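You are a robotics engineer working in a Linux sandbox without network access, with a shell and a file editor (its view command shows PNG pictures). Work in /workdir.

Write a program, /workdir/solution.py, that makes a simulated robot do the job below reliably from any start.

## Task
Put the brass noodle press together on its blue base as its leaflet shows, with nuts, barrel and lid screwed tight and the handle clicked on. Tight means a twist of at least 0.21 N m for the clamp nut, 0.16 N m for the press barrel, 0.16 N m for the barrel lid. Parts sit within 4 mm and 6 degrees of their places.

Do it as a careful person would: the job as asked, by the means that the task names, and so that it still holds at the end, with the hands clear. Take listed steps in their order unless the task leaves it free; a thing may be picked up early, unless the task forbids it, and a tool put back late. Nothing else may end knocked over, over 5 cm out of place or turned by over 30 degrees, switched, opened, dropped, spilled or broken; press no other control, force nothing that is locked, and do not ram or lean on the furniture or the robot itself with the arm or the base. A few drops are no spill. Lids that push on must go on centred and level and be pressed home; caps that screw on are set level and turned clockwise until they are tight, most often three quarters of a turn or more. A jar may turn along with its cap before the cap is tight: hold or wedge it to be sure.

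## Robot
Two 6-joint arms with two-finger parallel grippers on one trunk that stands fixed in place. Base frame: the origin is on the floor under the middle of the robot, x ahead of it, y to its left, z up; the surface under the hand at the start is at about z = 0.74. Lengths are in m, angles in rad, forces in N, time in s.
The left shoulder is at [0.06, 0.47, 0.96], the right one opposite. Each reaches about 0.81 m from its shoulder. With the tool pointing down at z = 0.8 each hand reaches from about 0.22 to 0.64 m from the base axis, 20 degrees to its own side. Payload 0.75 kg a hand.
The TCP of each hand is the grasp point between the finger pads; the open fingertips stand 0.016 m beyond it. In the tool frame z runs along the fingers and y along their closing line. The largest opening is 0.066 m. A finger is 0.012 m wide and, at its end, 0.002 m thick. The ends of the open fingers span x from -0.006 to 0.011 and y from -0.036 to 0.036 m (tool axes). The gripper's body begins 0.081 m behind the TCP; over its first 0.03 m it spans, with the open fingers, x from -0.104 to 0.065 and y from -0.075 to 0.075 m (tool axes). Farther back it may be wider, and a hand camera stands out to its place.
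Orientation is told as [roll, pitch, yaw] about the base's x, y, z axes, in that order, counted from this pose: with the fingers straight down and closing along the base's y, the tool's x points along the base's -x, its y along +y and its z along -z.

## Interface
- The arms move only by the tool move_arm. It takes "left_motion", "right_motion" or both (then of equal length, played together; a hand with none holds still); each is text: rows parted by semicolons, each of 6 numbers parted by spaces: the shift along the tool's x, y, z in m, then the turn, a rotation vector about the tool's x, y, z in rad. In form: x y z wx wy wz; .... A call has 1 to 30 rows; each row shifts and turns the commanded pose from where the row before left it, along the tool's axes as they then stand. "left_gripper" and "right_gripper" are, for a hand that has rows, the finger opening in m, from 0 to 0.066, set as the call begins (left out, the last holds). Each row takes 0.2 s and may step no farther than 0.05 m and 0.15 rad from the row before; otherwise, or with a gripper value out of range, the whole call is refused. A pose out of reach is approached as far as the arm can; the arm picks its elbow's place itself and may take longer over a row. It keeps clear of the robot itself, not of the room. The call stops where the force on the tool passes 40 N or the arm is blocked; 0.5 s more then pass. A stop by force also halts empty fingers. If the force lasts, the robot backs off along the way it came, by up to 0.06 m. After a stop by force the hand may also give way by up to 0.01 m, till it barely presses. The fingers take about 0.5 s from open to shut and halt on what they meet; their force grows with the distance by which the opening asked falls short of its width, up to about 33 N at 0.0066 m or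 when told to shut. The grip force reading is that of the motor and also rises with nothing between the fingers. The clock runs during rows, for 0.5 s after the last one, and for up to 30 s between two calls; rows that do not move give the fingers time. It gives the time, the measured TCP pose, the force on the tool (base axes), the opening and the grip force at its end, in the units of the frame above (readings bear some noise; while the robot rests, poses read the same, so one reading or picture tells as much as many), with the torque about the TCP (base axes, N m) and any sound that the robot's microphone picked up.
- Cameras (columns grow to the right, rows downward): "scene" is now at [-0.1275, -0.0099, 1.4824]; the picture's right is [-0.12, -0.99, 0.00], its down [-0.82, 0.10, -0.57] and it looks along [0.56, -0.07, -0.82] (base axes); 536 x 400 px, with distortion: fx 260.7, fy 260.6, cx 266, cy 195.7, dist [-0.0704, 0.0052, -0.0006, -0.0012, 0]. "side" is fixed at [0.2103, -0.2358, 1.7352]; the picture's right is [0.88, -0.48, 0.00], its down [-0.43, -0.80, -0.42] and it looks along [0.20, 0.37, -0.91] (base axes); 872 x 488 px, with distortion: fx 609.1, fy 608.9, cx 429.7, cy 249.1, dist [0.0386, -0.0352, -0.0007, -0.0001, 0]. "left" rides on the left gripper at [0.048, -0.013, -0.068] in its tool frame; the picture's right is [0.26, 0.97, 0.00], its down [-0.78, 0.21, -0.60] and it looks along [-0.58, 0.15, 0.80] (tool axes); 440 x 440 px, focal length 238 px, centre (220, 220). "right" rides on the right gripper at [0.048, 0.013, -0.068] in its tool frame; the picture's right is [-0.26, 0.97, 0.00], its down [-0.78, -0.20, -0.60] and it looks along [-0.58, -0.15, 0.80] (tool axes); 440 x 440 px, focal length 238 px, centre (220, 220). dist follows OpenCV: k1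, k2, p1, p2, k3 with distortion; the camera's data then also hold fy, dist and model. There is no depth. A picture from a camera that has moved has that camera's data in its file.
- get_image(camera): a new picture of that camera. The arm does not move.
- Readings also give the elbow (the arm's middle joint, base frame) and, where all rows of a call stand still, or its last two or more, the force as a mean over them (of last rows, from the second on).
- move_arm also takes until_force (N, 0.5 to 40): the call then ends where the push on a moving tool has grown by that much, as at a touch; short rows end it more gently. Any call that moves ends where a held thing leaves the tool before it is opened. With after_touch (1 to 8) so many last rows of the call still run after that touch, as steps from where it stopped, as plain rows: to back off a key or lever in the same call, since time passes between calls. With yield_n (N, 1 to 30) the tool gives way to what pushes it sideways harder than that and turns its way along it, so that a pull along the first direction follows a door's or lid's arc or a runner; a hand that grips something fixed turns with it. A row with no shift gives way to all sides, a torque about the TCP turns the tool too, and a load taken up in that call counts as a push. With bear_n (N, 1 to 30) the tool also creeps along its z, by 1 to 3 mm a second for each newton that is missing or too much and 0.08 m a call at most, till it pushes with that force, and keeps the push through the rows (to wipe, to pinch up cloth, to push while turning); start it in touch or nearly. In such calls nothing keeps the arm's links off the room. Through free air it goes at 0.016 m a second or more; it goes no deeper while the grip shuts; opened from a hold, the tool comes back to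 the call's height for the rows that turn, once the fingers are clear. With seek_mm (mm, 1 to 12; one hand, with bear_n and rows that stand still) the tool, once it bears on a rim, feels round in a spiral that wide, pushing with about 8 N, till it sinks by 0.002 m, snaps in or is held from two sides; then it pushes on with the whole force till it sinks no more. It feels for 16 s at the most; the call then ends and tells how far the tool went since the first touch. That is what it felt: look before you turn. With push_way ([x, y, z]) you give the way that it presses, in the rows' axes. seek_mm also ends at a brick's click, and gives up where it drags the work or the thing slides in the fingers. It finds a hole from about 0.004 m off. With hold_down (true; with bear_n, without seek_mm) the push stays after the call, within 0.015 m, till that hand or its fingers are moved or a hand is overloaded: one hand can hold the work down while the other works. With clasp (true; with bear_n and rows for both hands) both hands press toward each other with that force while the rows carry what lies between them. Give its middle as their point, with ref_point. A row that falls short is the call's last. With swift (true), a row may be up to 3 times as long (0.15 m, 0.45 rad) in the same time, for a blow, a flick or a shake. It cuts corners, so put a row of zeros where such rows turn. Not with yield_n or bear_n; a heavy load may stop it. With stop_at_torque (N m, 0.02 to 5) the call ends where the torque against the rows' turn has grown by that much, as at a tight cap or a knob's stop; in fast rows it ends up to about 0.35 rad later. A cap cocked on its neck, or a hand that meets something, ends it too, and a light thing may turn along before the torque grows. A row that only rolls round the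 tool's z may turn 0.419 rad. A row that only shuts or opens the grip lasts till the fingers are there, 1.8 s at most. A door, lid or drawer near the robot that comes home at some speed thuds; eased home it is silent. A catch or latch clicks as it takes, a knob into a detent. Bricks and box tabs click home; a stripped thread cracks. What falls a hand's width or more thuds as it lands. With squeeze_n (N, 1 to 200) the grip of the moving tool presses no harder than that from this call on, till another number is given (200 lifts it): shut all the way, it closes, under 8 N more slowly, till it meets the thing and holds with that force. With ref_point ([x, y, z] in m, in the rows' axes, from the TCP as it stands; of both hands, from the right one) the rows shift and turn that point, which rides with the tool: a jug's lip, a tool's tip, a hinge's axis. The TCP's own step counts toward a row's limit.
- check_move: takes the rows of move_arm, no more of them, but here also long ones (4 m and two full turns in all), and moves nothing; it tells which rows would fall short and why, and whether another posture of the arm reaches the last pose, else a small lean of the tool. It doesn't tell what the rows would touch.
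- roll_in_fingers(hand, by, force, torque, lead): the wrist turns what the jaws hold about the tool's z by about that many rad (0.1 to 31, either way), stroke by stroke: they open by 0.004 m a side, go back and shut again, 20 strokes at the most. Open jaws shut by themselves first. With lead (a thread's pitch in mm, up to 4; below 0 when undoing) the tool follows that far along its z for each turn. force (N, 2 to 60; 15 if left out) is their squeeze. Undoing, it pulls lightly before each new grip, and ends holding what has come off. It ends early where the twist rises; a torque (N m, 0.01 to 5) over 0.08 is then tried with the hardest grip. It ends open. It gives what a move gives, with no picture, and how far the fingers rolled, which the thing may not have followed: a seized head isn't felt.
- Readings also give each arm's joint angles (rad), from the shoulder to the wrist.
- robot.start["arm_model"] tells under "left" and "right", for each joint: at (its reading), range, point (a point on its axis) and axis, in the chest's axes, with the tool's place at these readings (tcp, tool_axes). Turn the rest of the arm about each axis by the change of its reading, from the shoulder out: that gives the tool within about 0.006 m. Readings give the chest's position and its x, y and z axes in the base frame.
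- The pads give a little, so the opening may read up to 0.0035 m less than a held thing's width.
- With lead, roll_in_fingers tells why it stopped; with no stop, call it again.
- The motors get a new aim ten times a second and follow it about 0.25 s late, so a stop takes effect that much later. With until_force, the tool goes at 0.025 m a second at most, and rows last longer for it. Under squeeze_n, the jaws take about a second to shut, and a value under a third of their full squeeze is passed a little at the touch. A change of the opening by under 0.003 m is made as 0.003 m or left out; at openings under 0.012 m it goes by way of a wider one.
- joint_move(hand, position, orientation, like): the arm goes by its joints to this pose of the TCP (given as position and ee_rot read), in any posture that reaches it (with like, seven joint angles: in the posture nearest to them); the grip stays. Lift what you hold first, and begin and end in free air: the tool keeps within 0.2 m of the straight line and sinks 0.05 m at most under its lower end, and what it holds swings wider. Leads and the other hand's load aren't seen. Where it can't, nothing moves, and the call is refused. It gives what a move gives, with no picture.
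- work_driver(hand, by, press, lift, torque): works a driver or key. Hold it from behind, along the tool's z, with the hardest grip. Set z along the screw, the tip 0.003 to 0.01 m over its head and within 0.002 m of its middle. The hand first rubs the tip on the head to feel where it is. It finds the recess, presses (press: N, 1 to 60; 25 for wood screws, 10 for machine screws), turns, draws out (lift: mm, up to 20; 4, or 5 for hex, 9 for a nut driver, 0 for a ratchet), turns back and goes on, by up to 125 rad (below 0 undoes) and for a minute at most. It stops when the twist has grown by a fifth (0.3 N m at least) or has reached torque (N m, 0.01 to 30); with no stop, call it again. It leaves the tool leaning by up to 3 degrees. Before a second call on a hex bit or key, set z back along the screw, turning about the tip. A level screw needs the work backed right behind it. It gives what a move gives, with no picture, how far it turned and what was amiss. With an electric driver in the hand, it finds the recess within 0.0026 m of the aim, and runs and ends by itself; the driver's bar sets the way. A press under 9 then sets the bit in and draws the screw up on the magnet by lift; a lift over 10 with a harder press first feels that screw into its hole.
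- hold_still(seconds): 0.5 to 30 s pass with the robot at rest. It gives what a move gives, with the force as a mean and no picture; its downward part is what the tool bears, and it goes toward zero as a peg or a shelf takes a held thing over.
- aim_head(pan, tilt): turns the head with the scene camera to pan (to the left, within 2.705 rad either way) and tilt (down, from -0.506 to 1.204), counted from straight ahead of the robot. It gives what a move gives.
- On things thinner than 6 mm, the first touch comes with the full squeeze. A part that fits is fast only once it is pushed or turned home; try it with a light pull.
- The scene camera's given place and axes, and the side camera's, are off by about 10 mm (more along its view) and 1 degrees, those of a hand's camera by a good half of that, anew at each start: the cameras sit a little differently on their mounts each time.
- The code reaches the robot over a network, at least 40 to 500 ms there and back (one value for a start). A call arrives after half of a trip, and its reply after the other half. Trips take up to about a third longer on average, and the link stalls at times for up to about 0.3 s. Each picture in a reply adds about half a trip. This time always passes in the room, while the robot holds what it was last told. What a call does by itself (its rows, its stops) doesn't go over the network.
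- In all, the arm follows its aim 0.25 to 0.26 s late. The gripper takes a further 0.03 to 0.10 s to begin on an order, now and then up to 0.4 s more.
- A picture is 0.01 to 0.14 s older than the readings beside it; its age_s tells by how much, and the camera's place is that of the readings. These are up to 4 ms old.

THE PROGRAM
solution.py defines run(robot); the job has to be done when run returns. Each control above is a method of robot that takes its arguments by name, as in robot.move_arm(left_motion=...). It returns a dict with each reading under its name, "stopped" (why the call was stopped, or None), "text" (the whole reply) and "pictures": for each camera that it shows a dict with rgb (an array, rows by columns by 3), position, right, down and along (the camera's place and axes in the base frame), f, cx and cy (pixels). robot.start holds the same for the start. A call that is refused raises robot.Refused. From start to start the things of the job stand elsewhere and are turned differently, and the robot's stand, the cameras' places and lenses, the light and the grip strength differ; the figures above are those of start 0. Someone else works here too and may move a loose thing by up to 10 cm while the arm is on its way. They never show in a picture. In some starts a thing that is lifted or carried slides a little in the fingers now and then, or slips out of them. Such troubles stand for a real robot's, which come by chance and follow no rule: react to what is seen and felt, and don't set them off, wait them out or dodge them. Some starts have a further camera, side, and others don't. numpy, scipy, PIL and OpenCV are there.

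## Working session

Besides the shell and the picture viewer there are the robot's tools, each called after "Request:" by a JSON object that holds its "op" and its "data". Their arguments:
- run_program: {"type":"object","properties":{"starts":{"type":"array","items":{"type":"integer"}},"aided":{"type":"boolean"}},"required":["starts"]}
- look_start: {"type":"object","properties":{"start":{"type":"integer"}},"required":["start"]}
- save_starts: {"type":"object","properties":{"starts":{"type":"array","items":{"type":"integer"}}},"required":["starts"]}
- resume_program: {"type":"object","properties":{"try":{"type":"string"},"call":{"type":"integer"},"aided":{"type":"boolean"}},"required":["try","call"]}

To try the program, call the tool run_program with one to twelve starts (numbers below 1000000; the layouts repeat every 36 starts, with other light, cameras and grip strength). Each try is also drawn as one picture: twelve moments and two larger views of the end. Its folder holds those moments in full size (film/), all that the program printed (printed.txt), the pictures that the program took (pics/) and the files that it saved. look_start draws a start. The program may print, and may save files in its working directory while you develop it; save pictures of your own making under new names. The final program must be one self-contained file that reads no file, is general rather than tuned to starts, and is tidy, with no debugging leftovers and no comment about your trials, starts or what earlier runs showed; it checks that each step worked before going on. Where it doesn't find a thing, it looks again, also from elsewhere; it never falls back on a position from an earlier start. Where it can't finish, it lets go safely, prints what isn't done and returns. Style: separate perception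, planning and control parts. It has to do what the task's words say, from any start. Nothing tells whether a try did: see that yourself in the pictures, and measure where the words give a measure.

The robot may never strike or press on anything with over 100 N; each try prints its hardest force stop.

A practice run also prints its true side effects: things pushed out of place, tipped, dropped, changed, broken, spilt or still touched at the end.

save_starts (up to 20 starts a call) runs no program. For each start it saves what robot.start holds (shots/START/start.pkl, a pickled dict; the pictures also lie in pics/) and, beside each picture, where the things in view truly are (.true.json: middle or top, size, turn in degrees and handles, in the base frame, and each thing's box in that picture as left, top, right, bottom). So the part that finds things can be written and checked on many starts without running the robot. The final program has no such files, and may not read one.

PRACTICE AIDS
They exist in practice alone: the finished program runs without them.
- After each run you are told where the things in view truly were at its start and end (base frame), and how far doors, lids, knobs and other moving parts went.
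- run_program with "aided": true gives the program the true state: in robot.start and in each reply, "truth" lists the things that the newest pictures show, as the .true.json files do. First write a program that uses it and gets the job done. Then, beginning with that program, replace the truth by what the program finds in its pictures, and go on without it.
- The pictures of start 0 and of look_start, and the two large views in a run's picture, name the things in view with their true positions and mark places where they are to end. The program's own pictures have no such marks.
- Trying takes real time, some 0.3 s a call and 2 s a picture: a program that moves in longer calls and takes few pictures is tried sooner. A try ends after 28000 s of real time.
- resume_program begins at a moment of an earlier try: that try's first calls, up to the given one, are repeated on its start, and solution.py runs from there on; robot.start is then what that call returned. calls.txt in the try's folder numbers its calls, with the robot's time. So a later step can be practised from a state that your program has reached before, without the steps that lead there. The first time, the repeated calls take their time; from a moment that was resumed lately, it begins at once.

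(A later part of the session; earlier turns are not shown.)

```bash
cd /workdir && cat src/f_handling.py
```

```text
# ======================================================================================
# Control: taking, carrying and putting down
# ======================================================================================

PARKED = np.array([0.15, -0.5, 1.75, 0.0, 1.75, 0.0])


class Handler:
    def __init__(self, link, finder, planner):
        self.world, self.link, self.finder, self.planner = link.world, link, finder, planner
        self.arms = {hand: Arm(hand, link) for hand in HANDS}
        self.grasps = dict.fromkeys(HANDS)
        self.attempt = None

    def held_by(self, arm):
        return next((t for t in self.world.known() if t.parent is arm.model), None)

    def expect(self, arm, finished):
        """Checks that a motion ran to its end, and that the hand still has what it carries."""
        held = self.held_by(arm)
        if held and (self.link.stopped_by("left the tool") or arm.opening < self.grasps[arm.name].width - 0.008):
            self.lose(held)
        if not finished:
            raise Trouble("the %s hand was stopped" % arm.name)

    def lose(self, thing, how="slipped out of the fingers"):
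        T = thing.pose()
        self.world.put(thing, shifted(self.planner.rest_like(thing, T), np.r_[T[:2, 3], TABLE]), on_table_spread(0.01))
        thing.missed = True
        raise Trouble("the %s %s" % (thing.name, how))

    def travel(self, arm, joints, opening=None):
        held = self.held_by(arm)
        points, room = gripper_points(max(arm.opening, opening or 0))
        if held:
            cargo = held.shape.outline(held.local)[::2]
            points, room = np.vstack([points, cargo]), np.r_[room, np.zeros(len(cargo))]
        far = norm((forward(arm.name, joints) - forward(arm.name, arm.joints))[:2, 3]) > 0.04
        lowest = TABLE + (0.16 if far and not held else 0)
        path = self.planner.route(arm.model, joints, (points, room), self.planner.obstacles(held), lowest)
        self.expect(arm, arm.follow(path, grip=opening))

    def rise(self, arm, height):
        way = UP if self.held_by(arm) else withdrawal(arm.pose())
        steps = np.linspace(0, height, int(height / 0.012) + 2)[1:]
        self.expect(arm, arm.follow([self.planner.displaced(arm.model, arm.joints, way * step) for step in steps]))

    def park(self, arm):
        if np.abs(arm.joints - PARKED).max() > 0.1:
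            self.travel(arm, PARKED)

    def use(self, hand):
        """The arm of a hand, with the other one out of its way."""
        for other in self.arms.values():
            if other.name != hand.name:
                self.park(other)
        return self.arms[hand.name]

    def look(self, arm):
        view = arm.look()
        self.finder.follow(view)
        held = self.held_by(arm)
        if held and self.finder.is_absent(view, held):
            self.lose(held)
        return view

    def look_at_press(self, arm):
        view = self.look(arm)
        if self.world["base"].missed:
            raise Trouble("the base is not where it was")
        return view

    def approach(self, move, height):
        """Brings the open hand over the thing of a move; returns the arm."""
        arm, thing = self.use(move.hand), move.start.thing
        tool = move.start.stance(move.hand, move.grasp).tool
        thing.local = spun(thing.local, heading((inverse(thing.pose()) @ tool @ inverse(move.grasp.tool))[:3, 0]))
        before, self.attempt = thing.place, (move.hand, tool)
        self.travel(arm, arm.model.joints_to_reach(withdrawn(tool, height)), move.grasp.opening)
        self.grasps[arm.name] = move.grasp
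        self.look(arm)
        if thing.missed or self.world["base"].missed or norm(thing.place - before) > 0.008:
            raise Trouble("the %s is not where it was" % thing.name)
        return arm

    def take_hold(self, arm, thing, tool):
        """Lowers the open fingers round a thing and shuts them."""
        height = (arm.pose() - tool)[:3, 3] @ withdrawal(tool)
        if height > 5 * MM:
            arm.settle(withdrawn(tool, height), 1.5 * MM, PINCH, tries=2)
            self.expect(arm, arm.move(withdrawn(tool, 1.5 * MM), step=0.007))
        arm.settle(tool, 0.8 * MM, PINCH, tries=3)
        if arm.pose()[2, 3] > tool[2, 3] + 4 * MM:
            raise Trouble("the fingers came down on something at the %s" % thing.name)
        if not -0.0055 < arm.grip(0) - self.grasps[arm.name].width < 0.003:
            raise Trouble("the %s is not between the fingers" % thing.name)

    def pick(self, move):
        thing, grasp = move.start.thing, move.grasp
        arm = self.approach(move, APPROACH)
        self.take_hold(arm, thing, thing.pose() @ grasp.tool)
        local = inverse(arm.pose()) @ thing.pose()
        local[1, 3] -= apply(local @ grasp.tool, PINCH)[1]
        self.world.put(thing, arm.pose() @ local, IN_HAND_SPREAD, arm.model)
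        self.rise(arm, 0.03)
        self.look(arm)
        return arm

    def stance_with(self, arm, place):
        """The pose that the held thing is to take at a place, and the stance for it, as it lies in the hand."""
        for grasp in (self.grasps[arm.name].as_held(place.thing), self.grasps[arm.name]):
            stance = place.stance(arm.model, grasp)
            if stance.cost < np.inf:
                self.attempt = (arm.model, stance.tool)
                return stance.tool @ inverse(grasp.tool), stance
        raise Trouble("the %s lies badly in the hand" % place.thing.name)

    def let_go(self, arm):
        arm.relax()
        arm.grip(self.grasps[arm.name].opening)

    def put_down(self, arm, place):
        thing = place.thing
        T, _ = self.stance_with(arm, place)

        def tool(height):
            at = T @ inverse(thing.local)
            tips = apply(at, finger_points(arm.opening, 1).tolist() + finger_points(arm.opening, -1).tolist())
            return raised(at, height + max(0, TABLE - tips[:, 2].min()))

        self.travel(arm, arm.model.joints_to_reach(tool(0.025)))
        self.look(arm)
        self.expect(arm, arm.move(tool(0.004), step=0.007))
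        self.expect(arm, arm.push([tool(0.002), tool(0)], 2))
        self.world.put(thing, T, on_table_spread(2.5 * MM, 3 * DEG))
        self.let_go(arm)
        self.rise(arm, APPROACH)
        self.look(arm)

    def set_down_here(self, arm, thing):
        """Lowers a held thing until it meets something, and leaves it there."""
        for _ in range(12):
            if not arm.move(raised(arm.pose(), -0.025), step=0.005, free=False, until_force=12) or arm.bears():
                break
        self.world.put(thing, thing.pose(), SEATED_SPREAD)
        thing.missed = True

    def recover(self, last_resort=False):
        """After a trouble: puts down what a hand holds, and leaves both hands open and clear."""
        self.planner.failed += [self.attempt] if self.attempt else []
        self.attempt = None
        for arm in self.arms.values():
            held, grasp = self.held_by(arm), self.grasps[arm.name]
            if held and not last_resort:
                over_seat = self.planner.seat_place(held)
                near = norm((held.place - over_seat.T[:3, 3])[:2]) < 0.03
                self.rise(arm, max(0.01, near * (over_seat.T[2, 3] + over_seat.rise - held.place[2])))
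                self.put_down(arm, self.planner.way_down(held, arm.model, grasp.as_held(held)))
            elif grasp:
                if held:
                    self.set_down_here(arm, held)
                if arm.opening < grasp.opening - 3 * MM or arm.bears():
                    self.let_go(arm)
                if arm.pose()[2, 3] < TABLE + 0.3:
                    self.rise(arm, APPROACH)


# ======================================================================================
# Control: seating, screwing and clicking the parts
# ======================================================================================

TURN_STEP = 0.11
STOP_TORQUE = 0.3
FIRM_READING = 0.45


class Fitter(Handler):
    def height_of(self, part):
        return part.place[2] - self.world["base"].place[2]

    def is_seated(self, part):
        return part.known and part.parent is self.world["base"]

    def pin(self, part, height):
        """Takes it that a part sits squarely on its seat at this height, and that the press may have slid."""
        base, lean = self.world["base"], 0.5 * MM / part.shape.radius
        spread = np.r_[lean / 2, lean / 2, 0.4 * DEG, 0.7 * MM, 0.7 * MM, 0.8 * MM]
        self.world.put(part, self.planner.centred_pose(part.name, height), spread, base)
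        self.world.loosen(base, on_table_spread(1.2 * MM, 0.7 * DEG))

    def insert(self, arm, place):
        """Lowers the held part onto its seat and keeps hold of it; returns the stance that it has there."""
        part, seat, base = place.thing, place.seat, self.world["base"]
        T, stance = self.stance_with(arm, place)
        turn = pose(base.pose()[:3, :3].T @ T[:3, :3])

        def tool(guide, height, aside=(0, 0)):
            return shifted(self.planner.centred_pose(part.name, height, guide), np.r_[aside, 0]) @ turn @ inverse(part.local)

        height, guide = seat.gates[0]
        self.travel(arm, arm.model.joints_to_reach(tool(guide, height + 0.015)))
        self.look_at_press(arm)
        self._check_hold(arm, part, tool(guide, seat.rests), tool(guide, height))
        for height, guide in seat.gates:
            self._pass_gate(arm, part, functools.partial(tool, guide), height, max(seat.rests, height - 0.007))
        way = np.arange(self.height_of(part), seat.rests, -0.004)
        self.expect(arm, arm.push([tool(guide, h) for h in np.r_[way, seat.rests]], 3))
        self._work_down(arm, part, functools.partial(tool, guide), seat.rests + 3 * MM)
        self.world.put(part, tool(guide, seat.rests) @ part.local, SEATED_SPREAD, base)
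        self.world.loosen(base, on_table_spread(1.2 * MM, 0.7 * DEG))
        return stance

    def _check_hold(self, arm, part, *tools):
        """Makes sure that the hand, holding a part as it does now, can take these poses."""
        body, obstacles = gripper_points(arm.opening), self.planner.obstacles(part)
        for T in tools:
            joints = arm.model.joints_to_reach(T)
            if not within_limits(joints) or joints[2] < 0.42 or self.planner.clearance(arm.model, joints, body, obstacles) < -3 * MM:
                raise Trouble("the %s lies badly in the hand" % part.name)

    def _pass_gate(self, arm, part, tool, gate, below):
        """Takes a part from over a rim to the height `below` it."""
        self.expect(arm, arm.move(tool(gate + 4 * MM), step=0.005))
        arm.settle(tool(gate + 3 * MM), 0.8 * MM, part.local[:3, 3], tries=2)
        self.look_at_press(arm)
        if arm.bears() and self.height_of(part) > gate + 8 * MM:
            raise Trouble("the %s meets something over its seat" % part.name)
        arm.settle(tool(gate + 3 * MM), 0.5 * MM, part.local[:3, 3], tries=4)
        self.expect(arm, arm.push([tool(h) for h in np.linspace(gate + 3 * MM, below, 6)], 1.5))
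        self._work_down(arm, part, tool, (gate + below) / 2)

    def _work_down(self, arm, part, tool, through):
        """Sees to it that a part has sunk under a height, or so nearly that it will drop onto its seat."""
        seat = SEATS[part.name]
        if self.height_of(part) > through:
            self.look_at_press(arm)
        if self.height_of(part) > through and not self._wiggle(arm, part, tool, through):
            if self.height_of(part) > seat.rests + 2 * MM + seat.drop:
                raise Trouble("the %s does not go onto its seat" % part.name)

    def _wiggle(self, arm, part, tool, through):
        """Bears lightly on a part and moves it round in widening circles until it sinks under a height."""
        for radius in (1.0 * MM, 2.0 * MM, 3.0 * MM, 4.0 * MM):
            for half in (0, np.pi):
                angles = half + np.arange(1, 7) * np.pi / 6
                self.expect(arm, arm.push([tool(through - MM, (radius * np.cos(a), radius * np.sin(a))) for a in angles], 3))
                if self.height_of(part) < through:
                    return True
        return False

    def _arc(self, part, tool, angle):
        """Tool poses that turn a part clockwise by an angle and follow its thread."""
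        seat, middle = SEATS[part.name], self.planner.centred_pose(part.name, 0)[:3, 3]
        spare = max(0.0, self.height_of(part) - seat.home)
        return [shifted(pose(rot_z(-a)) @ shifted(tool, -middle), middle - UP * min(spare, seat.pitch * a / (2 * np.pi)))
                for a in np.linspace(0, angle, int(abs(angle) / TURN_STEP) + 2)]

    def _turn(self, arm, part, tool, angle):
        """Turns the gripped part and lets go; returns the tool poses passed, and whether the part resisted."""
        arc = self._arc(part, tool, angle)
        finished = arm.push(arc[1:], 2, stop_at_torque=STOP_TORQUE if angle > 0 else 1.0)
        resisted = self.link.stopped_by("torque") or finished and angle > 0 and arm.twist() > FIRM_READING
        if not finished:
            if not resisted:
                raise Trouble("the hand was stopped in turning the %s" % part.name)
            arc = arc[:1 + int(np.argmin([norm(twist_between(arm.pose(), T)[:3]) for T in arc]))]
        self.let_go(arm)
        self.pin(part, self.height_of(part) + arc[-1][2, 3] - arc[0][2, 3])
        return arc, resisted

    def start_thread(self, arm, part, stroke):
        """Gives a part that is still in the fingers its first turn."""
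        self._turn(arm, part, arm.pose(), max(stroke, SPIN_STEP))

    def screw_home(self, part):
        """Turns a seated part stroke by stroke until, right down on its seat, it has twice stopped the hand."""
        seat, move = SEATS[part.name], self.planner.hold_in_place(part)
        stance = move.start.stance(move.hand, move.grasp)
        arm = self.approach(move, move.start.rise)
        pinch = apply(move.grasp.tool, PINCH)
        in_seat = inverse(move.start.T) @ stance.tool

        def tool():
            return self.planner.centred_pose(part.name, self.height_of(part)) @ in_seat

        turned, stops = 0.0, 0
        while turned < 2 * np.pi * ((seat.rests - seat.home) / seat.pitch + 2.5):
            self.take_hold(arm, part, shifted(tool(), apply(part.pose(), pinch) - apply(tool(), PINCH)))
            arc, resisted = self._turn(arm, part, tool(), min(stance.stroke, 1.2) if stops else stance.stroke)
            turned += TURN_STEP * len(arc)
            stops = stops + 1 if resisted else 0
            self.expect(arm, arm.follow([arm.model.joints_to_reach(T) for T in arc[::-1]]))
            view = self.look_at_press(arm)
            if stops or part.match < 0.35:
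                self.check_seat([view], part)
            if stops >= 2:
                if self.height_of(part) < (seat.rests + 2 * seat.home) / 3 + 0.7 * MM:
                    return self.rise(arm, APPROACH)
                self._back_off(arm, part, tool, stance.stroke, turned + np.pi)
                raise Trouble("the %s jammed on its thread" % part.name)
        self.inspect(arm, part)
        if self.height_of(part) > seat.rests - MM:
            self.world.put(part, part.pose(), SEATED_SPREAD)
        raise Trouble("the %s does not get tight" % part.name)

    def _back_off(self, arm, part, tool, stroke, angle):
        """Undoes a part that has started crooked."""
        for _ in range(int(angle / stroke) + 1):
            arc = self._arc(part, tool(), stroke)
            self.expect(arm, arm.follow([arm.model.joints_to_reach(T) for T in arc]))
            self.take_hold(arm, part, arc[-1])
            self._turn(arm, part, arc[-1], -stroke)
            self.look(arm)

    def click_home(self, arm, part):
        """Presses the gripped part down, harder and harder, until it snaps in."""
        seat, tool, self.link.sounds = SEATS[part.name], arm.pose(), ""
        for force in (6, 10, 14, 18, 22, 26, 30):
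            height = min(arm.pose()[2, 3], tool[2, 3]) - 1.5 * MM
            finished = arm.push([raised(tool, height - tool[2, 3])] * 2, force)
            if "snap" in self.link.sounds or not finished or tool[2, 3] - arm.pose()[2, 3] > seat.rests - seat.home + 4 * MM:
                break
        part.local[2, 3] = seat.home if "snap" in self.link.sounds else seat.rests

    def inspect(self, arm, part):
        self.rise(arm, 0.02)
        self.check_seat([self.look_at_press(arm)], part)

    def check_seat(self, views, part):
        """Checks that a part sits on its seat; one on a thread may still be somewhat askew."""
        seat = SEATS[part.name]
        if not self.finder.find_seated(views, part, *self.planner.seated_poses(part.name)):
            self.lose(part, "is not on its seat")
        aside, lean, high = (7 * MM, 15 * DEG, 6 * MM) if seat.pitch else (2.8 * MM, 4 * DEG, 2.5 * MM)
        turned = abs(wrap(heading(part.local[:3, 0]), part.shape.period)) if part.shape.period else 0.0
        if (norm((self.planner.centred_pose(part.name, 0)[:3, 3] - part.place)[:2]) > aside or turned > 4 * DEG
                or angle_between(part.local[:3, 2], UP) > lean or self.height_of(part) > seat.rests + high):
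            self.world.put(part, part.pose(), SEATED_SPREAD)
            raise Trouble("the %s sits askew" % part.name)
```

```bash
cd /workdir && cat src/g_job.py
```

```text
# ======================================================================================
# The job
# ======================================================================================

SURVEY = {
    "left": [((0, 0), (0, 1.0, -1.0)), ((-0.13, 0.18), (-0.8, 0.6)), ((0.06, 0.2), (-0.9,))],
    "right": [((0, 0), (0, 1.0, -1.0)), ((0.1, -0.26), (-0.9, 0.5)), ((-0.15, -0.15), (0.8, -0.9)), ((-0.08, -0.38), (0,))],
}
SURVEY_BOX = np.array([(-0.35, -0.62), (0.35, 0.42)])
TRIES_PER_PART = 12


class Job:
    def __init__(self, robot):
        self.world = World(robot.start, PARTS + BYSTANDERS)
        self.link, self.finder, self.planner = Link(robot, self.world), Finder(self.world), Planner(self.world)
        self.fitter = Fitter(self.link, self.finder, self.planner)
        self.base, self.done = self.world["base"], []

    def spot_base(self):
        for arm in self.fitter.arms.values():
            self.fitter.park(arm)
        for pan, tilt in ((0, 0.85), (0.3, 0.75), (-0.3, 1.0)):
            self.link.call("aim_head", pan=pan, tilt=tilt)
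            T = blue_plate(View(self.link.picture("scene")))
            if T is not None:
                self.world.put(self.base, T, on_table_spread(0.015, 3 * DEG))
                return
        raise Trouble("the blue base is not to be seen")

    def go_and_look(self, hand, point, turns, height=0.0):
        """Takes a hand to each of some viewpoints over a point, and yields its arm there."""
        for turn in turns:
            joints = self.planner.viewpoint(hand, np.r_[point[:2], TABLE + height], turn)
            if joints is not None:
                arm = self.fitter.use(hand)
                self.fitter.travel(arm, joints, OPEN)
                yield arm

    def survey(self):
        """Sets both hands' cameras right on the base, and finds what lies round it."""
        self.spot_base()
        views = []
        for name, ((_, turns), *others) in SURVEY.items():
            hand, aligned = self.world.hands[name], 0
            pictures = [self.link.picture(name) for _ in self.go_and_look(hand, self.base.place, turns[::-1])]
            if not pictures or self.world.calibrate_mount(hand, pictures) < 0.6:
                raise Trouble("the %s camera does not find its fingers" % name)
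            for arm in self.go_and_look(hand, self.base.place, turns):
                view = arm.look()
                if self.finder.align(view, self.base, *((0.015, 3 * DEG) if aligned else (0.055, 9 * DEG))):
                    views, aligned = views + [view], aligned + 1
            if aligned < 2:
                raise Trouble("the %s camera does not find the base" % name)
            for offset, turns in others:
                views += [self.fitter.look(arm) for arm in self.go_and_look(hand, self.base.place[:2] + offset, turns)]
        middle = self.base.place[:2]
        self.finder.find([self.world["leaflet"]], views, middle + (0.12, -0.3), middle + (0.45, 0.3), 0.3)
        self.finder.find_on_table([self.world[n] for n in PARTS + ("stand",)], views, *middle + SURVEY_BOX)
        self.finder.outline_table(views, *middle + SURVEY_BOX)

    def missing(self):
        return [t for t in map(self.world.things.get, PARTS) if not t.known or t.missed]

    def nearer_hand(self, point):
        return min(self.world.hands.values(), key=lambda h: norm(SHOULDER[h.name][:2] - point[:2]))

    def views_round(self, point, turns):
        return [self.fitter.look(arm) for arm in self.go_and_look(self.nearer_hand(point), point, turns)]

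    def review_press(self):
        """Takes fresh looks at the press, which a hand may have pushed."""
        self.world.loosen(self.base, on_table_spread(3 * MM, 2 * DEG))
        for arm in self.go_and_look(self.nearer_hand(self.base.place), self.base.place, (-0.7, 0.7), 0.05):
            view = arm.look()
            self.finder.align(view, self.base, 8 * MM, 3 * DEG)
            self.finder.follow(view)

    def find_missing(self):
        """Looks for lost parts: round where they were, then on the press, then all over the table."""
        for shift in (0, -0.08):
            if self.base.missed:
                self.finder.find_press(self.views_round(self.base.place + (shift, 0, 0), (0, 1.1, -1.1)))
        if self.base.missed:
            raise Trouble("the base is not to be found")
        for part in self.missing():
            if part.known and part.missed:
                last, part.local = part.place, None
                views, box = self.views_round(last, (0, 1.1, -1.1)), last[:2] + [[-0.17], [0.17]]
                self.finder.find_on_table([part], views, *box)
                if not part.known and norm((last - self.base.place)[:2]) < 0.2:
                    self.find_on_press(part, views, box)
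        middle = self.base.place[:2]
        for offset in ((0.12, -0.3), (-0.12, -0.3), (-0.17, -0.05), (0.15, 0), (0.1, 0.22), (-0.14, 0.22)):
            unknown = [t for t in self.missing() if not t.known]
            if unknown:
                views = self.views_round(middle + offset, (0.6, -0.6))
                self.finder.find_on_table(unknown, views, *middle + offset + [[-0.2], [0.2]])
        for part in self.missing():
            raise Trouble("the %s is not to be found" % part.name)

    def find_on_press(self, part, views, box):
        if self.finder.find_seated(views, part, *self.planner.seated_poses(part.name)):
            return self.fitter.check_seat(views, part)
        part.local = None
        for level in (0.015, 0.0195, 0.094):
            self.finder.find([part], views, *box, 0.5, level)

    def seat(self, part):
        """Brings a part onto its seat, by way of the table where one grasp will not do."""
        fitter, seat = self.fitter, SEATS[part.name]
        for stops in range(8):
            self.find_missing()
            if fitter.is_seated(part):
                return
            move = self.planner.next_move(part, 2.5 + 1.5 * stops)
            arm = fitter.pick(move)
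            if not move.goal.seat:
                fitter.put_down(arm, move.goal)
                continue
            stance = fitter.insert(arm, move.goal)
            if seat.pitch:
                fitter.start_thread(arm, part, stance.stroke)
            else:
                if seat.home < seat.rests:
                    fitter.click_home(arm, part)
                fitter.let_go(arm)
            fitter.inspect(arm, part)
        raise Trouble("the %s does not get to its seat" % part.name)

    def fit(self, part):
        fitter, seat = self.fitter, SEATS[part.name]
        self.seat(part)
        if seat.pitch:
            fitter.screw_home(part)
        elif fitter.height_of(part) > seat.home + 2.5 * MM:
            move = self.planner.hold_in_place(part)
            arm = fitter.approach(move, move.start.rise)
            fitter.take_hold(arm, part, part.pose() @ move.grasp.tool)
            fitter.click_home(arm, part)
            fitter.let_go(arm)
            fitter.inspect(arm, part)
            if fitter.height_of(part) > seat.home + 2.5 * MM:
                raise Trouble("the %s does not click home" % part.name)
        fitter.pin(part, seat.home)
        self.done.append(part.name)

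    def persist(self, step, tries):
        """Does a step, and after a trouble gets the hands clear and begins it again."""
        at_press = False
        for attempt in range(tries):
            try:
                if at_press:
                    self.review_press()
                return step()
            except Trouble as trouble:
                if attempt == tries - 1:
                    raise
                print("Once more, since %s." % trouble)
                at_press = self.base.known and any(
                    norm((arm.pose()[:3, 3] - self.base.place)[:2]) < 0.1 for arm in self.fitter.arms.values())
                self.clear_hands()

    def clear_hands(self):
        for attempt in range(6):
            with contextlib.suppress(Trouble):
                return self.fitter.recover(last_resort=attempt > 3)

    def run(self):
        try:
            self.persist(self.survey, 3)
            for name in SEATS:
                self.persist(functools.partial(self.fit, self.world[name]), TRIES_PER_PART)
            print("The press is put together.")
        except Trouble as trouble:
            print("Given up, since %s. Not done: %s." % (trouble, ", ".join(n for n in SEATS if n not in self.done)))
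            self.clear_hands()
        for arm in self.fitter.arms.values():
            with contextlib.suppress(Trouble):
                self.fitter.park(arm)


def run(robot):
    Job(robot).run()
```

```bash
cd /workdir && cat src/d_plan.py
```

```text
# ======================================================================================
# Planning: grasps, strokes and paths that are in reach and clear of things
# ======================================================================================

WRIST_REACH = 0.603
SPIN_STEP = 10 * DEG
TILTS = np.arange(-45, 48, 7.5) * DEG
APPROACH = 0.035
EASY = 5.0
BEAM_CORNER, BEAM_ROOM = np.array([0.159, 0.825]), 0.029


class Seat:
    """Where a part belongs on the base, by the heights of its underside in mm.

    It comes to rest at `rests` and is screwed or pressed from there to `home`. On its way down it
    passes `gates`: each a height and the part whose middle it has to meet there. It sinks the
    last `drop` by itself.
    """

    def __init__(self, home, rests, gates, x=0.0, pitch=0.0, drop=0.0):
        self.home, self.rests, self.x, self.pitch, self.drop = np.array([home, rests, x, pitch, drop]) * MM
        self.gates = [(height * MM, guide) for height, guide in gates]


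SEATS = {
    "dish": Seat(17, 17, [(21, "base")], drop=2.5),
    "bridge": Seat(85, 85, [(109, "base")]),
    "nut 1": Seat(95, 104, [(109, "base")], x=-POST_X, pitch=1.25),
    "nut 2": Seat(95, 104, [(109, "base")], x=POST_X, pitch=1.25),
    "die": Seat(95, 95, [(101.7, "bridge")], drop=2),
    "barrel": Seat(97, 101, [(111, "bridge")], pitch=2),
    "plunger": Seat(111, 111, [(192, "barrel")], drop=5),
    "lid": Seat(180, 184, [(237.5, "plunger"), (222, "plunger"), (192, "barrel")], pitch=2),
    "handle": Seat(225, 230.5, [(237.5, "plunger")]),
}


class Grasp:
    """A tool pose in a thing's own frame; `tilt` leans the fingers about their closing line."""

    def __init__(self, width, opening, height, tilt, yaw=0.0, aside=0.0, floor=0.0, cost=0.0):
        R = rot_z(yaw) @ rot_y(-tilt) @ TOOL_DOWN
        tip_depth = -((finger_points(0, 1) - PINCH) @ R[2]).min()
        point = rot_z(yaw) @ (0, aside * MM, max(height * MM, floor * MM + tip_depth + 1.8 * MM))
        self.tool = pose(R, point - R @ PINCH)
        self.width, self.opening, self.cost = width * MM, opening * MM, cost
        self.body = gripper_points(self.opening)

    def as_held(self, thing):
        """This grasp as it has turned out for a thing in the hand."""
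        actual = copy.copy(self)
        actual.tool = inverse(thing.local)
        return actual


@functools.cache
def grasps_for(kind, lying):
    if lying:
        width, opening, heights = {"barrel": (44.4, 66, (48, 36, 60, 72)), "plunger": (10.8, 30, (40, 60))}[kind]
        return [Grasp(width, opening, h, t, floor=-np.inf, cost=abs(h - heights[0]) / 40)
                for h in heights for t in np.r_[-135:-40:9, 45:136:9] * DEG]
    if kind == "dish":
        return [Grasp(2, 22, 14, t, aside=50.7 * s) for t in TILTS for s in (-1, 1)]
    if kind == "bridge":
        return ([Grasp(58, 66, 5, t) for t in TILTS]
                + [Grasp(50.6, 64, 13, t, yaw * DEG, floor=8.5, cost=1.5)
                   for t in TILTS[3:-2] for yaw in (-50, -25, 25, 50)])
    if kind == "handle":
        return [Grasp(28, 46, 17, t, yaw * DEG, cost=abs(yaw) / 50) for t in TILTS for yaw in (0, -25, 25)]
    if kind == "plunger":
        piston_unseen = np.interp(TILTS / DEG, (-30, -15, 30, 45), (1, 0, 0, 3))
        return [Grasp(10.8, 34, 100, t, cost=cost) for t, cost in zip(TILTS, piston_unseen)]
    width, opening, height = {"nut": (29.5, 44, 8.5), "die": (40.8, 55, 12), "barrel": (44.4, 64, 76),
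                              "lid": (55.6, 66, 10)}[kind]
    return [Grasp(width, opening, height, t) for t in TILTS]


def alike_poses(shape, T):
    """The poses in which a thing looks as it does at T, clockwise."""
    if not is_upright(T):
        level = np.arctan2(-T[2, 1], -T[2, 0])
        return [spun(T, level + side + roll * DEG) for side in (0, np.pi) for roll in (0, -15, 15, -30, 30, -42, 42)]
    return [spun(T, -a) for a in np.arange(0, 2 * np.pi - 1e-6, shape.period or SPIN_STEP)]


class Stance:
    """A tool pose with its joints, how awkward it is, and how far it can turn a thing clockwise."""

    def __init__(self, tool=None, joints=None, cost=np.inf):
        self.tool, self.joints, self.cost, self.stroke = tool, joints, cost, 0.0


class Place:
    """A pose of a thing that is approached from `rise` above, with the best stance for each way to hold it."""

    def __init__(self, planner, thing, T, rise=APPROACH, seat=None):
        self.planner, self.thing, self.T, self.rise, self.seat = planner, thing, T, rise, seat
        self.obstacles, self.itself = planner.obstacles(thing), [(thing.shape, inverse(T))]
        self.stance = functools.cache(self._best_stance)

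    def _best_stance(self, hand, grasp):
        ring = [self.planner.stance(hand, T @ grasp.tool, grasp.body, self) for T in alike_poses(self.thing.shape, self.T)]
        if self.seat and self.seat.pitch:
            for first, stance in enumerate(ring):
                for a, b in itertools.pairwise(ring[first:] + ring[:first]):
                    if max(a.cost, b.cost) == np.inf or np.abs(a.joints - b.joints).max() > 0.6:
                        break
                    stance.stroke += SPIN_STEP
            for stance in ring:
                stance.cost = stance.cost / 2 + (150 * DEG / (stance.stroke + 25 * DEG)) ** 2
        return min(ring, key=lambda s: s.cost)


class Move:
    """One hand takes a thing at `start` with a grasp, and brings it to `goal`."""

    def __init__(self, cost, hand=None, grasp=None, start=None, goal=None):
        self.cost, self.hand, self.grasp, self.start, self.goal = cost, hand, grasp, start, goal


class Planner:
    def __init__(self, world):
        self.world = world
        self.imagined, self.failed = {}, []

    @contextlib.contextmanager
    def imagining(self, poses):
        """Plans as if things stood at these poses, or were gone where the pose is None."""
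        before, self.imagined = self.imagined, self.imagined | poses
        try:
            yield
        finally:
            self.imagined = before

    def obstacles(self, skip=None):
        poses = {t: self.imagined.get(t, t.pose()) for t in self.world.known() if t is not skip}
        return [(t.shape, inverse(T)) for t, T in poses.items() if T is not None]

    @staticmethod
    def gap(points, room, obstacles):
        least = np.inf
        for shape, back in obstacles:
            local = apply(back, points)
            near = (np.hypot(local[:, 0], local[:, 1]) < shape.radius + 0.06) & (local[:, 2] < shape.height + 0.06)
            if near.any():
                least = min(least, (shape.distance(local[near]) - room[near]).min())
        return least

    def clearance(self, hand, joints, body, obstacles):
        """The least gap from the forearm and a `body` of points in tool axes to things, the table and the robot's beam."""
        elbow, wrist, tool = arm_links(hand.name, joints)
        beam = np.linalg.norm(np.maximum(apply(tool, body[0])[:, ::2] - BEAM_CORNER, 0), axis=1).min() - BEAM_ROOM
        points = np.vstack([apply(hand.true_pose(joints), body[0]), np.linspace(wrist, elbow, 8)])
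        room = np.r_[body[1], np.full(8, 0.035)]
        return min(beam, (points[:, 2] - TABLE - room).min(), self.gap(points, room, obstacles))

    @staticmethod
    def strain(hand, joints):
        """How near a posture is to the ends of the arm's reach and of its joints."""
        slack = WRIST_REACH - norm(arm_links(hand.name, joints)[1] - SHOULDER[hand.name])
        if slack < 0.005 or joints[2] > 2.55 or not within_limits(joints, 0.07):
            return np.inf
        return (max(0, 0.03 - slack) / 0.018) ** 2 + (max(0, 0.65 - joints[4]) / 0.25) ** 2 + 0.1 * joints[3] ** 2

    def stance(self, hand, tool, body, place):
        """Rates a tool pose at a place."""
        if norm(tool[:3, 3] - HAND_LENGTH * tool[:3, 2] - SHOULDER[hand.name]) > WRIST_REACH + 0.015:
            return Stance()
        low = hand.joints_to_reach(tool, rounds=1)
        if self.strain(hand, low) == np.inf:
            return Stance()
        high = hand.joints_to_reach(withdrawn(tool, place.rise), rounds=1)
        cost = max(self.strain(hand, low), self.strain(hand, high))
        if cost == np.inf or np.abs(high - low).max() > 0.6 + 6 * place.rise:
            return Stance()
        if min(self.clearance(hand, q, body, place.obstacles + place.itself) for q in (low, high)) <= 0:
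            return Stance()
        gap = min(self.gap(apply(withdrawn(tool, by), body[0]), body[1], place.obstacles + place.itself)
                  for by in (0, place.rise / 2))
        cost += (angle_between(tool[:3, 2], -UP) / (32 * DEG)) ** 2 + 1.5 * max(0, 1 - gap / 0.006) ** 2 + 0.02 * low[5] ** 2
        for other, T in self.failed:
            off = twist_between(T, tool)
            cost += 1.5 * (other is hand) * max(0, 1 - norm(off[:3]) / (40 * DEG) - norm(off[3:]) / 0.08)
        return Stance(tool, low, cost)

    def viewpoint(self, hand, point, turn):
        """Joint angles from which a hand's camera sees a point well clear of the fingers, or None."""
        bearing = heading(point - SHOULDER[hand.name])
        body, obstacles = gripper_points(OPEN), self.obstacles()
        for lean, back in sorted(itertools.product(range(6), range(4)), key=sum):
            R = rot_z(bearing) @ rot_y(-10 * DEG * lean) @ rot_z(MIRROR[hand.name] * turn) @ TOOL_DOWN
            joints = hand.joints_to_reach(pose(R, point - R @ (-0.02, 0, 0.22 + 0.04 * back)))
            if self.strain(hand, joints) < EASY and self.clearance(hand, joints, body, obstacles) > 0.025:
                return joints
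        return None

    def seat_pose(self, name, height):
        return self.world["base"].pose() @ pose(p=(SEATS[name].x, 0, height))

    def centred_pose(self, name, height, guide=None):
        """A part's pose at a height over its seat, centred on a guide: that of its last gate if none is given."""
        T, guide = self.seat_pose(name, height), self.world[guide or SEATS[name].gates[-1][1]]
        if guide.name != "base":
            T[:2, 3] = apply(guide.pose(), (0, 0, guide.shape.height))[:2]
        return T

    def seated_poses(self, name):
        """The poses in which a part may be found on its seat: first the upright ones, then those that lean."""
        seat = SEATS[name]
        heights = np.linspace(seat.rests, seat.home, 1 + int((seat.rests - seat.home) / (1.7 * MM)))
        leans = [pose(rot(rot_z(way)[0] * angle), UP * angle * 0.01)
                 for angle in (5 * DEG, 10 * DEG) for way in np.arange(8) * np.pi / 4]
        return ([self.centred_pose(name, height) for height in heights],
                [self.centred_pose(name, seat.rests) @ lean for lean in leans])

    def seat_place(self, part):
        seat = SEATS[part.name]
        return Place(self, part, self.seat_pose(part.name, seat.rests), seat.gates[0][0] - seat.rests + 0.008, seat)

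    def transfer(self, thing, start, goal, bound=np.inf):
        """The cheapest move of a thing between two places, if it costs less than `bound`."""
        best = Move(bound)
        for hand in self.world.hands.values():
            for grasp in grasps_for(thing.kind, not (is_upright(start.T) and is_upright(goal.T))):
                cost = grasp.cost + start.stance(hand, grasp).cost
                if cost < best.cost:
                    cost += goal.stance(hand, grasp).cost
                    if cost < best.cost:
                        best = Move(cost, hand, grasp, start, goal)
        return best if best.hand else Move(np.inf)

    def room_at(self, thing, T, obstacles):
        """The room round a thing that is put on the table at T; none if it comes near the table's edge."""
        points = thing.shape.outline(T)[::3]
        if any(cv2.pointPolygonTest(self.world.table, (float(x), float(y)), True) < 0.015 for x, y, _ in points):
            return 0.0
        points = np.vstack([points, apply(T, thing.shape.filling)])
        return min(self.gap(points, np.zeros(len(points)), obstacles), 0.05)

    def free_spots(self, thing, near, rests, count=30):
        """Poses on the table, spread apart, where a thing can rest as in one of `rests`; near and roomy ones first."""
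        rated, spots, obstacles = [], [], self.obstacles(thing)
        for x, y in itertools.product(near[0] + np.arange(-0.24, 0.25, 0.015), near[1] + np.arange(-0.3, 0.31, 0.015)):
            for rest in rests:
                T = shifted(rest, np.r_[np.array([x, y]) - thing.shape.middle(rest)[:2], TABLE])
                room = self.room_at(thing, T, obstacles)
                if room > 0.012:
                    rated.append((norm((x, y) - near[:2]) - 3 * room, T))
        for _, T in sorted(rated, key=lambda r: r[0]):
            if all(norm((T - other)[:3, 3]) > 0.035 or norm((T - other)[:3, :3]) > 0.1 for other in spots):
                spots.append(T)
                if len(spots) == count * len(rests):
                    break
        return spots

    @staticmethod
    def rest_like(thing, T):
        """How a thing rests on the table if it is put down much as it is turned at T."""
        return pose(levelled(T)[:3, :3]) if is_upright(T) else pose(rot_z(heading(T[:3, 2]))) @ LYING[thing.kind]

    def _first_move(self, part, stop_cost):
        """The first move on the cheapest way to a part's seat, with up to two stops on the table."""
        here, seat = Place(self, part, part.pose()), self.seat_place(part)
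        lying = not is_upright(here.T)
        best = Move(np.inf) if lying else self.transfer(part, here, seat)
        total, enough = best.cost, stop_cost + EASY + (stop_cost + EASY) * lying
        if total < enough or not self._can_take(part, here, np.inf):
            return best
        midway = np.array([0.5 * here.T[0, 3] + 0.15, 0.4 * (here.T[1, 3] + seat.T[1, 3])])
        yaws = [heading(midway - s[:2]) for s in SHOULDER.values()] + [heading(here.T[:3, 0])]
        for T in self.free_spots(part, midway, [pose(rot_z(yaw)) for yaw in (yaws if part.shape.period else [0.0])]):
            standing = Place(self, part, T)
            rest = stop_cost + self.transfer(part, standing, seat, total - stop_cost).cost
            if rest < total:
                first = self.transfer(part, here, standing, total - rest)
                ways = [(first.cost + rest, first)]
                for laid in self._laid_towards_shoulders(part, T) if lying else []:
                    first = self.transfer(part, here, laid, total - rest - stop_cost)
                    if first.hand:
                        second = self.transfer(part, laid, standing, total - rest - stop_cost - first.cost)
                        ways.append((first.cost + stop_cost + second.cost + rest, first))
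                total, best = min(ways + [(total, best)], key=lambda way: way[0])
            if total < enough:
                break
        return best

    def _laid_towards_shoulders(self, part, spot):
        for shoulder in SHOULDER.values():
            T = pose(rot_z(heading(shoulder - spot[:3, 3]))) @ LYING[part.kind]
            T = shifted(T, spot[:3, 3] - part.shape.middle(T) * (1, 1, 0))
            if self.room_at(part, T, self.obstacles(part)) > 0.012:
                yield Place(self, part, T)

    def _can_take(self, part, place, bound):
        return any(place.stance(hand, grasp).cost < bound
                   for grasp in grasps_for(part.kind, not is_upright(place.T)) for hand in self.world.hands.values())

    def _stays_in_reach(self, part, T):
        """Whether a part at T can be taken once the press is built up as far as it will be by then."""
        earlier = itertools.takewhile(lambda name: name != part.name, SEATS)
        with self.imagining({self.world[name]: self.seat_pose(name, SEATS[name].home) for name in earlier}):
            return self._can_take(part, Place(self, part, T), 1.5 * EASY)

    def _moves_aside(self, part):
        here = Place(self, part, part.pose())
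        if self._can_take(part, here, np.inf):
            for T in self.free_spots(part, part.place - (0.08, 0, 0), [self.rest_like(part, here.T)], 50):
                move = self.transfer(part, here, Place(self, part, T), 2 * EASY)
                if move.hand and self._stays_in_reach(part, T):
                    yield move

    def next_move(self, part, stop_cost):
        """The next move towards seating a part; it shifts another part if that is in the way or will be shut in."""
        later = [self.world[name] for name in list(SEATS)[list(SEATS).index(part.name) + 1:]]
        later = [t for t in later if t.known and t.parent is None]
        for other in later:
            if not self._stays_in_reach(other, other.pose()):
                for move in self._moves_aside(other):
                    return move
        move = self._first_move(part, stop_cost)
        if move.hand:
            return move
        for other in sorted(later, key=lambda t: min(norm(t.place - part.place), norm(t.place[:2] - (0.35, 0))))[:4]:
            with self.imagining({other: None}):
                helps = self._first_move(part, 4 * EASY).hand
            for move in itertools.islice(self._moves_aside(other), 12) if helps else []:
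                with self.imagining({other: move.goal.T}):
                    if self._first_move(part, 4 * EASY).hand:
                        return move
        raise Trouble("no hand can bring the %s to its seat" % part.name)

    def way_down(self, thing, hand, grasp):
        """A free place on the table where a hand can leave the thing that it holds."""
        T = thing.pose()

        def cost(place):
            return (place.stance(hand, grasp).cost + 4 * norm((place.T - T)[:2, 3])
                    - 30 * self.room_at(thing, place.T, place.obstacles))

        spots = self.free_spots(thing, T[:3, 3], [self.rest_like(thing, T)], 60)
        best = min((Place(self, thing, spot) for spot in spots), key=cost, default=None)
        if best is None or cost(best) == np.inf:
            raise Trouble("there is no room to put down the %s" % thing.name)
        return best

    def hold_in_place(self, part):
        """The best way to take hold of a part on its seat, all the way home."""
        seat = SEATS[part.name]
        place = Place(self, part, self.seat_pose(part.name, seat.home), seat.rests - seat.home + 0.012, seat)
        moves = [Move(grasp.cost + place.stance(hand, grasp).cost, hand, grasp, place)
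                 for hand in self.world.hands.values() for grasp in grasps_for(part.kind, False)]
        best = min(moves, key=lambda move: move.cost)
        if best.cost == np.inf:
            raise Trouble("no hand can get at the %s" % part.name)
        return best

    @staticmethod
    def joint_path(waypoints):
        path = []
        for a, b in zip(waypoints, waypoints[1:]):
            count = int(np.abs((b - a) * (4.5, 4, 3, 1.1, 1.4, 1)).max() / 0.14) + 1
            path += list(np.linspace(a, b, count + 1)[1:]) + [b]
        return path[:-1]

    def route(self, hand, goal, body, obstacles, lowest, room=0.02):
        """Joint angles from the present posture to `goal`, as low as keeps clear of things, but over `lowest`."""
        ends = [hand.joints, goal]
        tools = [forward(hand.name, q) for q in ends]
        gaps = [self.clearance(hand, q, body, obstacles) for q in ends]
        best, lowest = (-np.inf, None), max(lowest, min(T[2, 3] for T in tools))
        for height, inward in ((h, i) for i in (0, 0.1, 0.2) for h in np.arange(lowest, lowest + 0.43, 0.035) if h < TABLE + 0.45):
            vias = []
            for q, T in zip(ends, tools):
                if height > T[2, 3] or inward:
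                    vias.append(self.displaced(hand, q, UP * max(0, height - T[2, 3])))
            if inward:
                vias[1:1] = [self.displaced(hand, q, rot_z(MIRROR[hand.name] * q[0]) @ (-inward, 0, 0)) for q in vias]
            path = self.joint_path([ends[0]] + vias + [goal])
            spare = np.inf
            for q in path:
                tip = forward(hand.name, q)[:3, 3]
                needed = min([room] + [g - 0.001 + 0.15 * norm(tip - T[:3, 3]) for g, T in zip(gaps, tools)])
                spare = min(spare, self.clearance(hand, q, body, obstacles) - max(needed, min(0, *gaps)))
                if spare < best[0]:
                    break
            if spare >= 0:
                return path
            best = max(best, (spare, path), key=lambda b: b[0])
        if best[0] < -0.5 * room:
            raise Trouble("no clear way for the %s hand" % hand.name)
        return best[1]

    @staticmethod
    def displaced(hand, joints, by):
        """Joint angles that shift the tool, as nearly as the arm can."""
        q = joints_for(hand.name, shifted(forward(hand.name, joints), by))
        if q[2] < 0.55:
            q[1] -= (0.55 - q[2]) / 2
            q[2] = 0.55
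        if np.abs(q - joints)[3:].max() > 1.0:
            q[3:] = joints[3:]
        return np.clip(q, JOINT_LOW + 0.05, JOINT_HIGH - 0.05)
```

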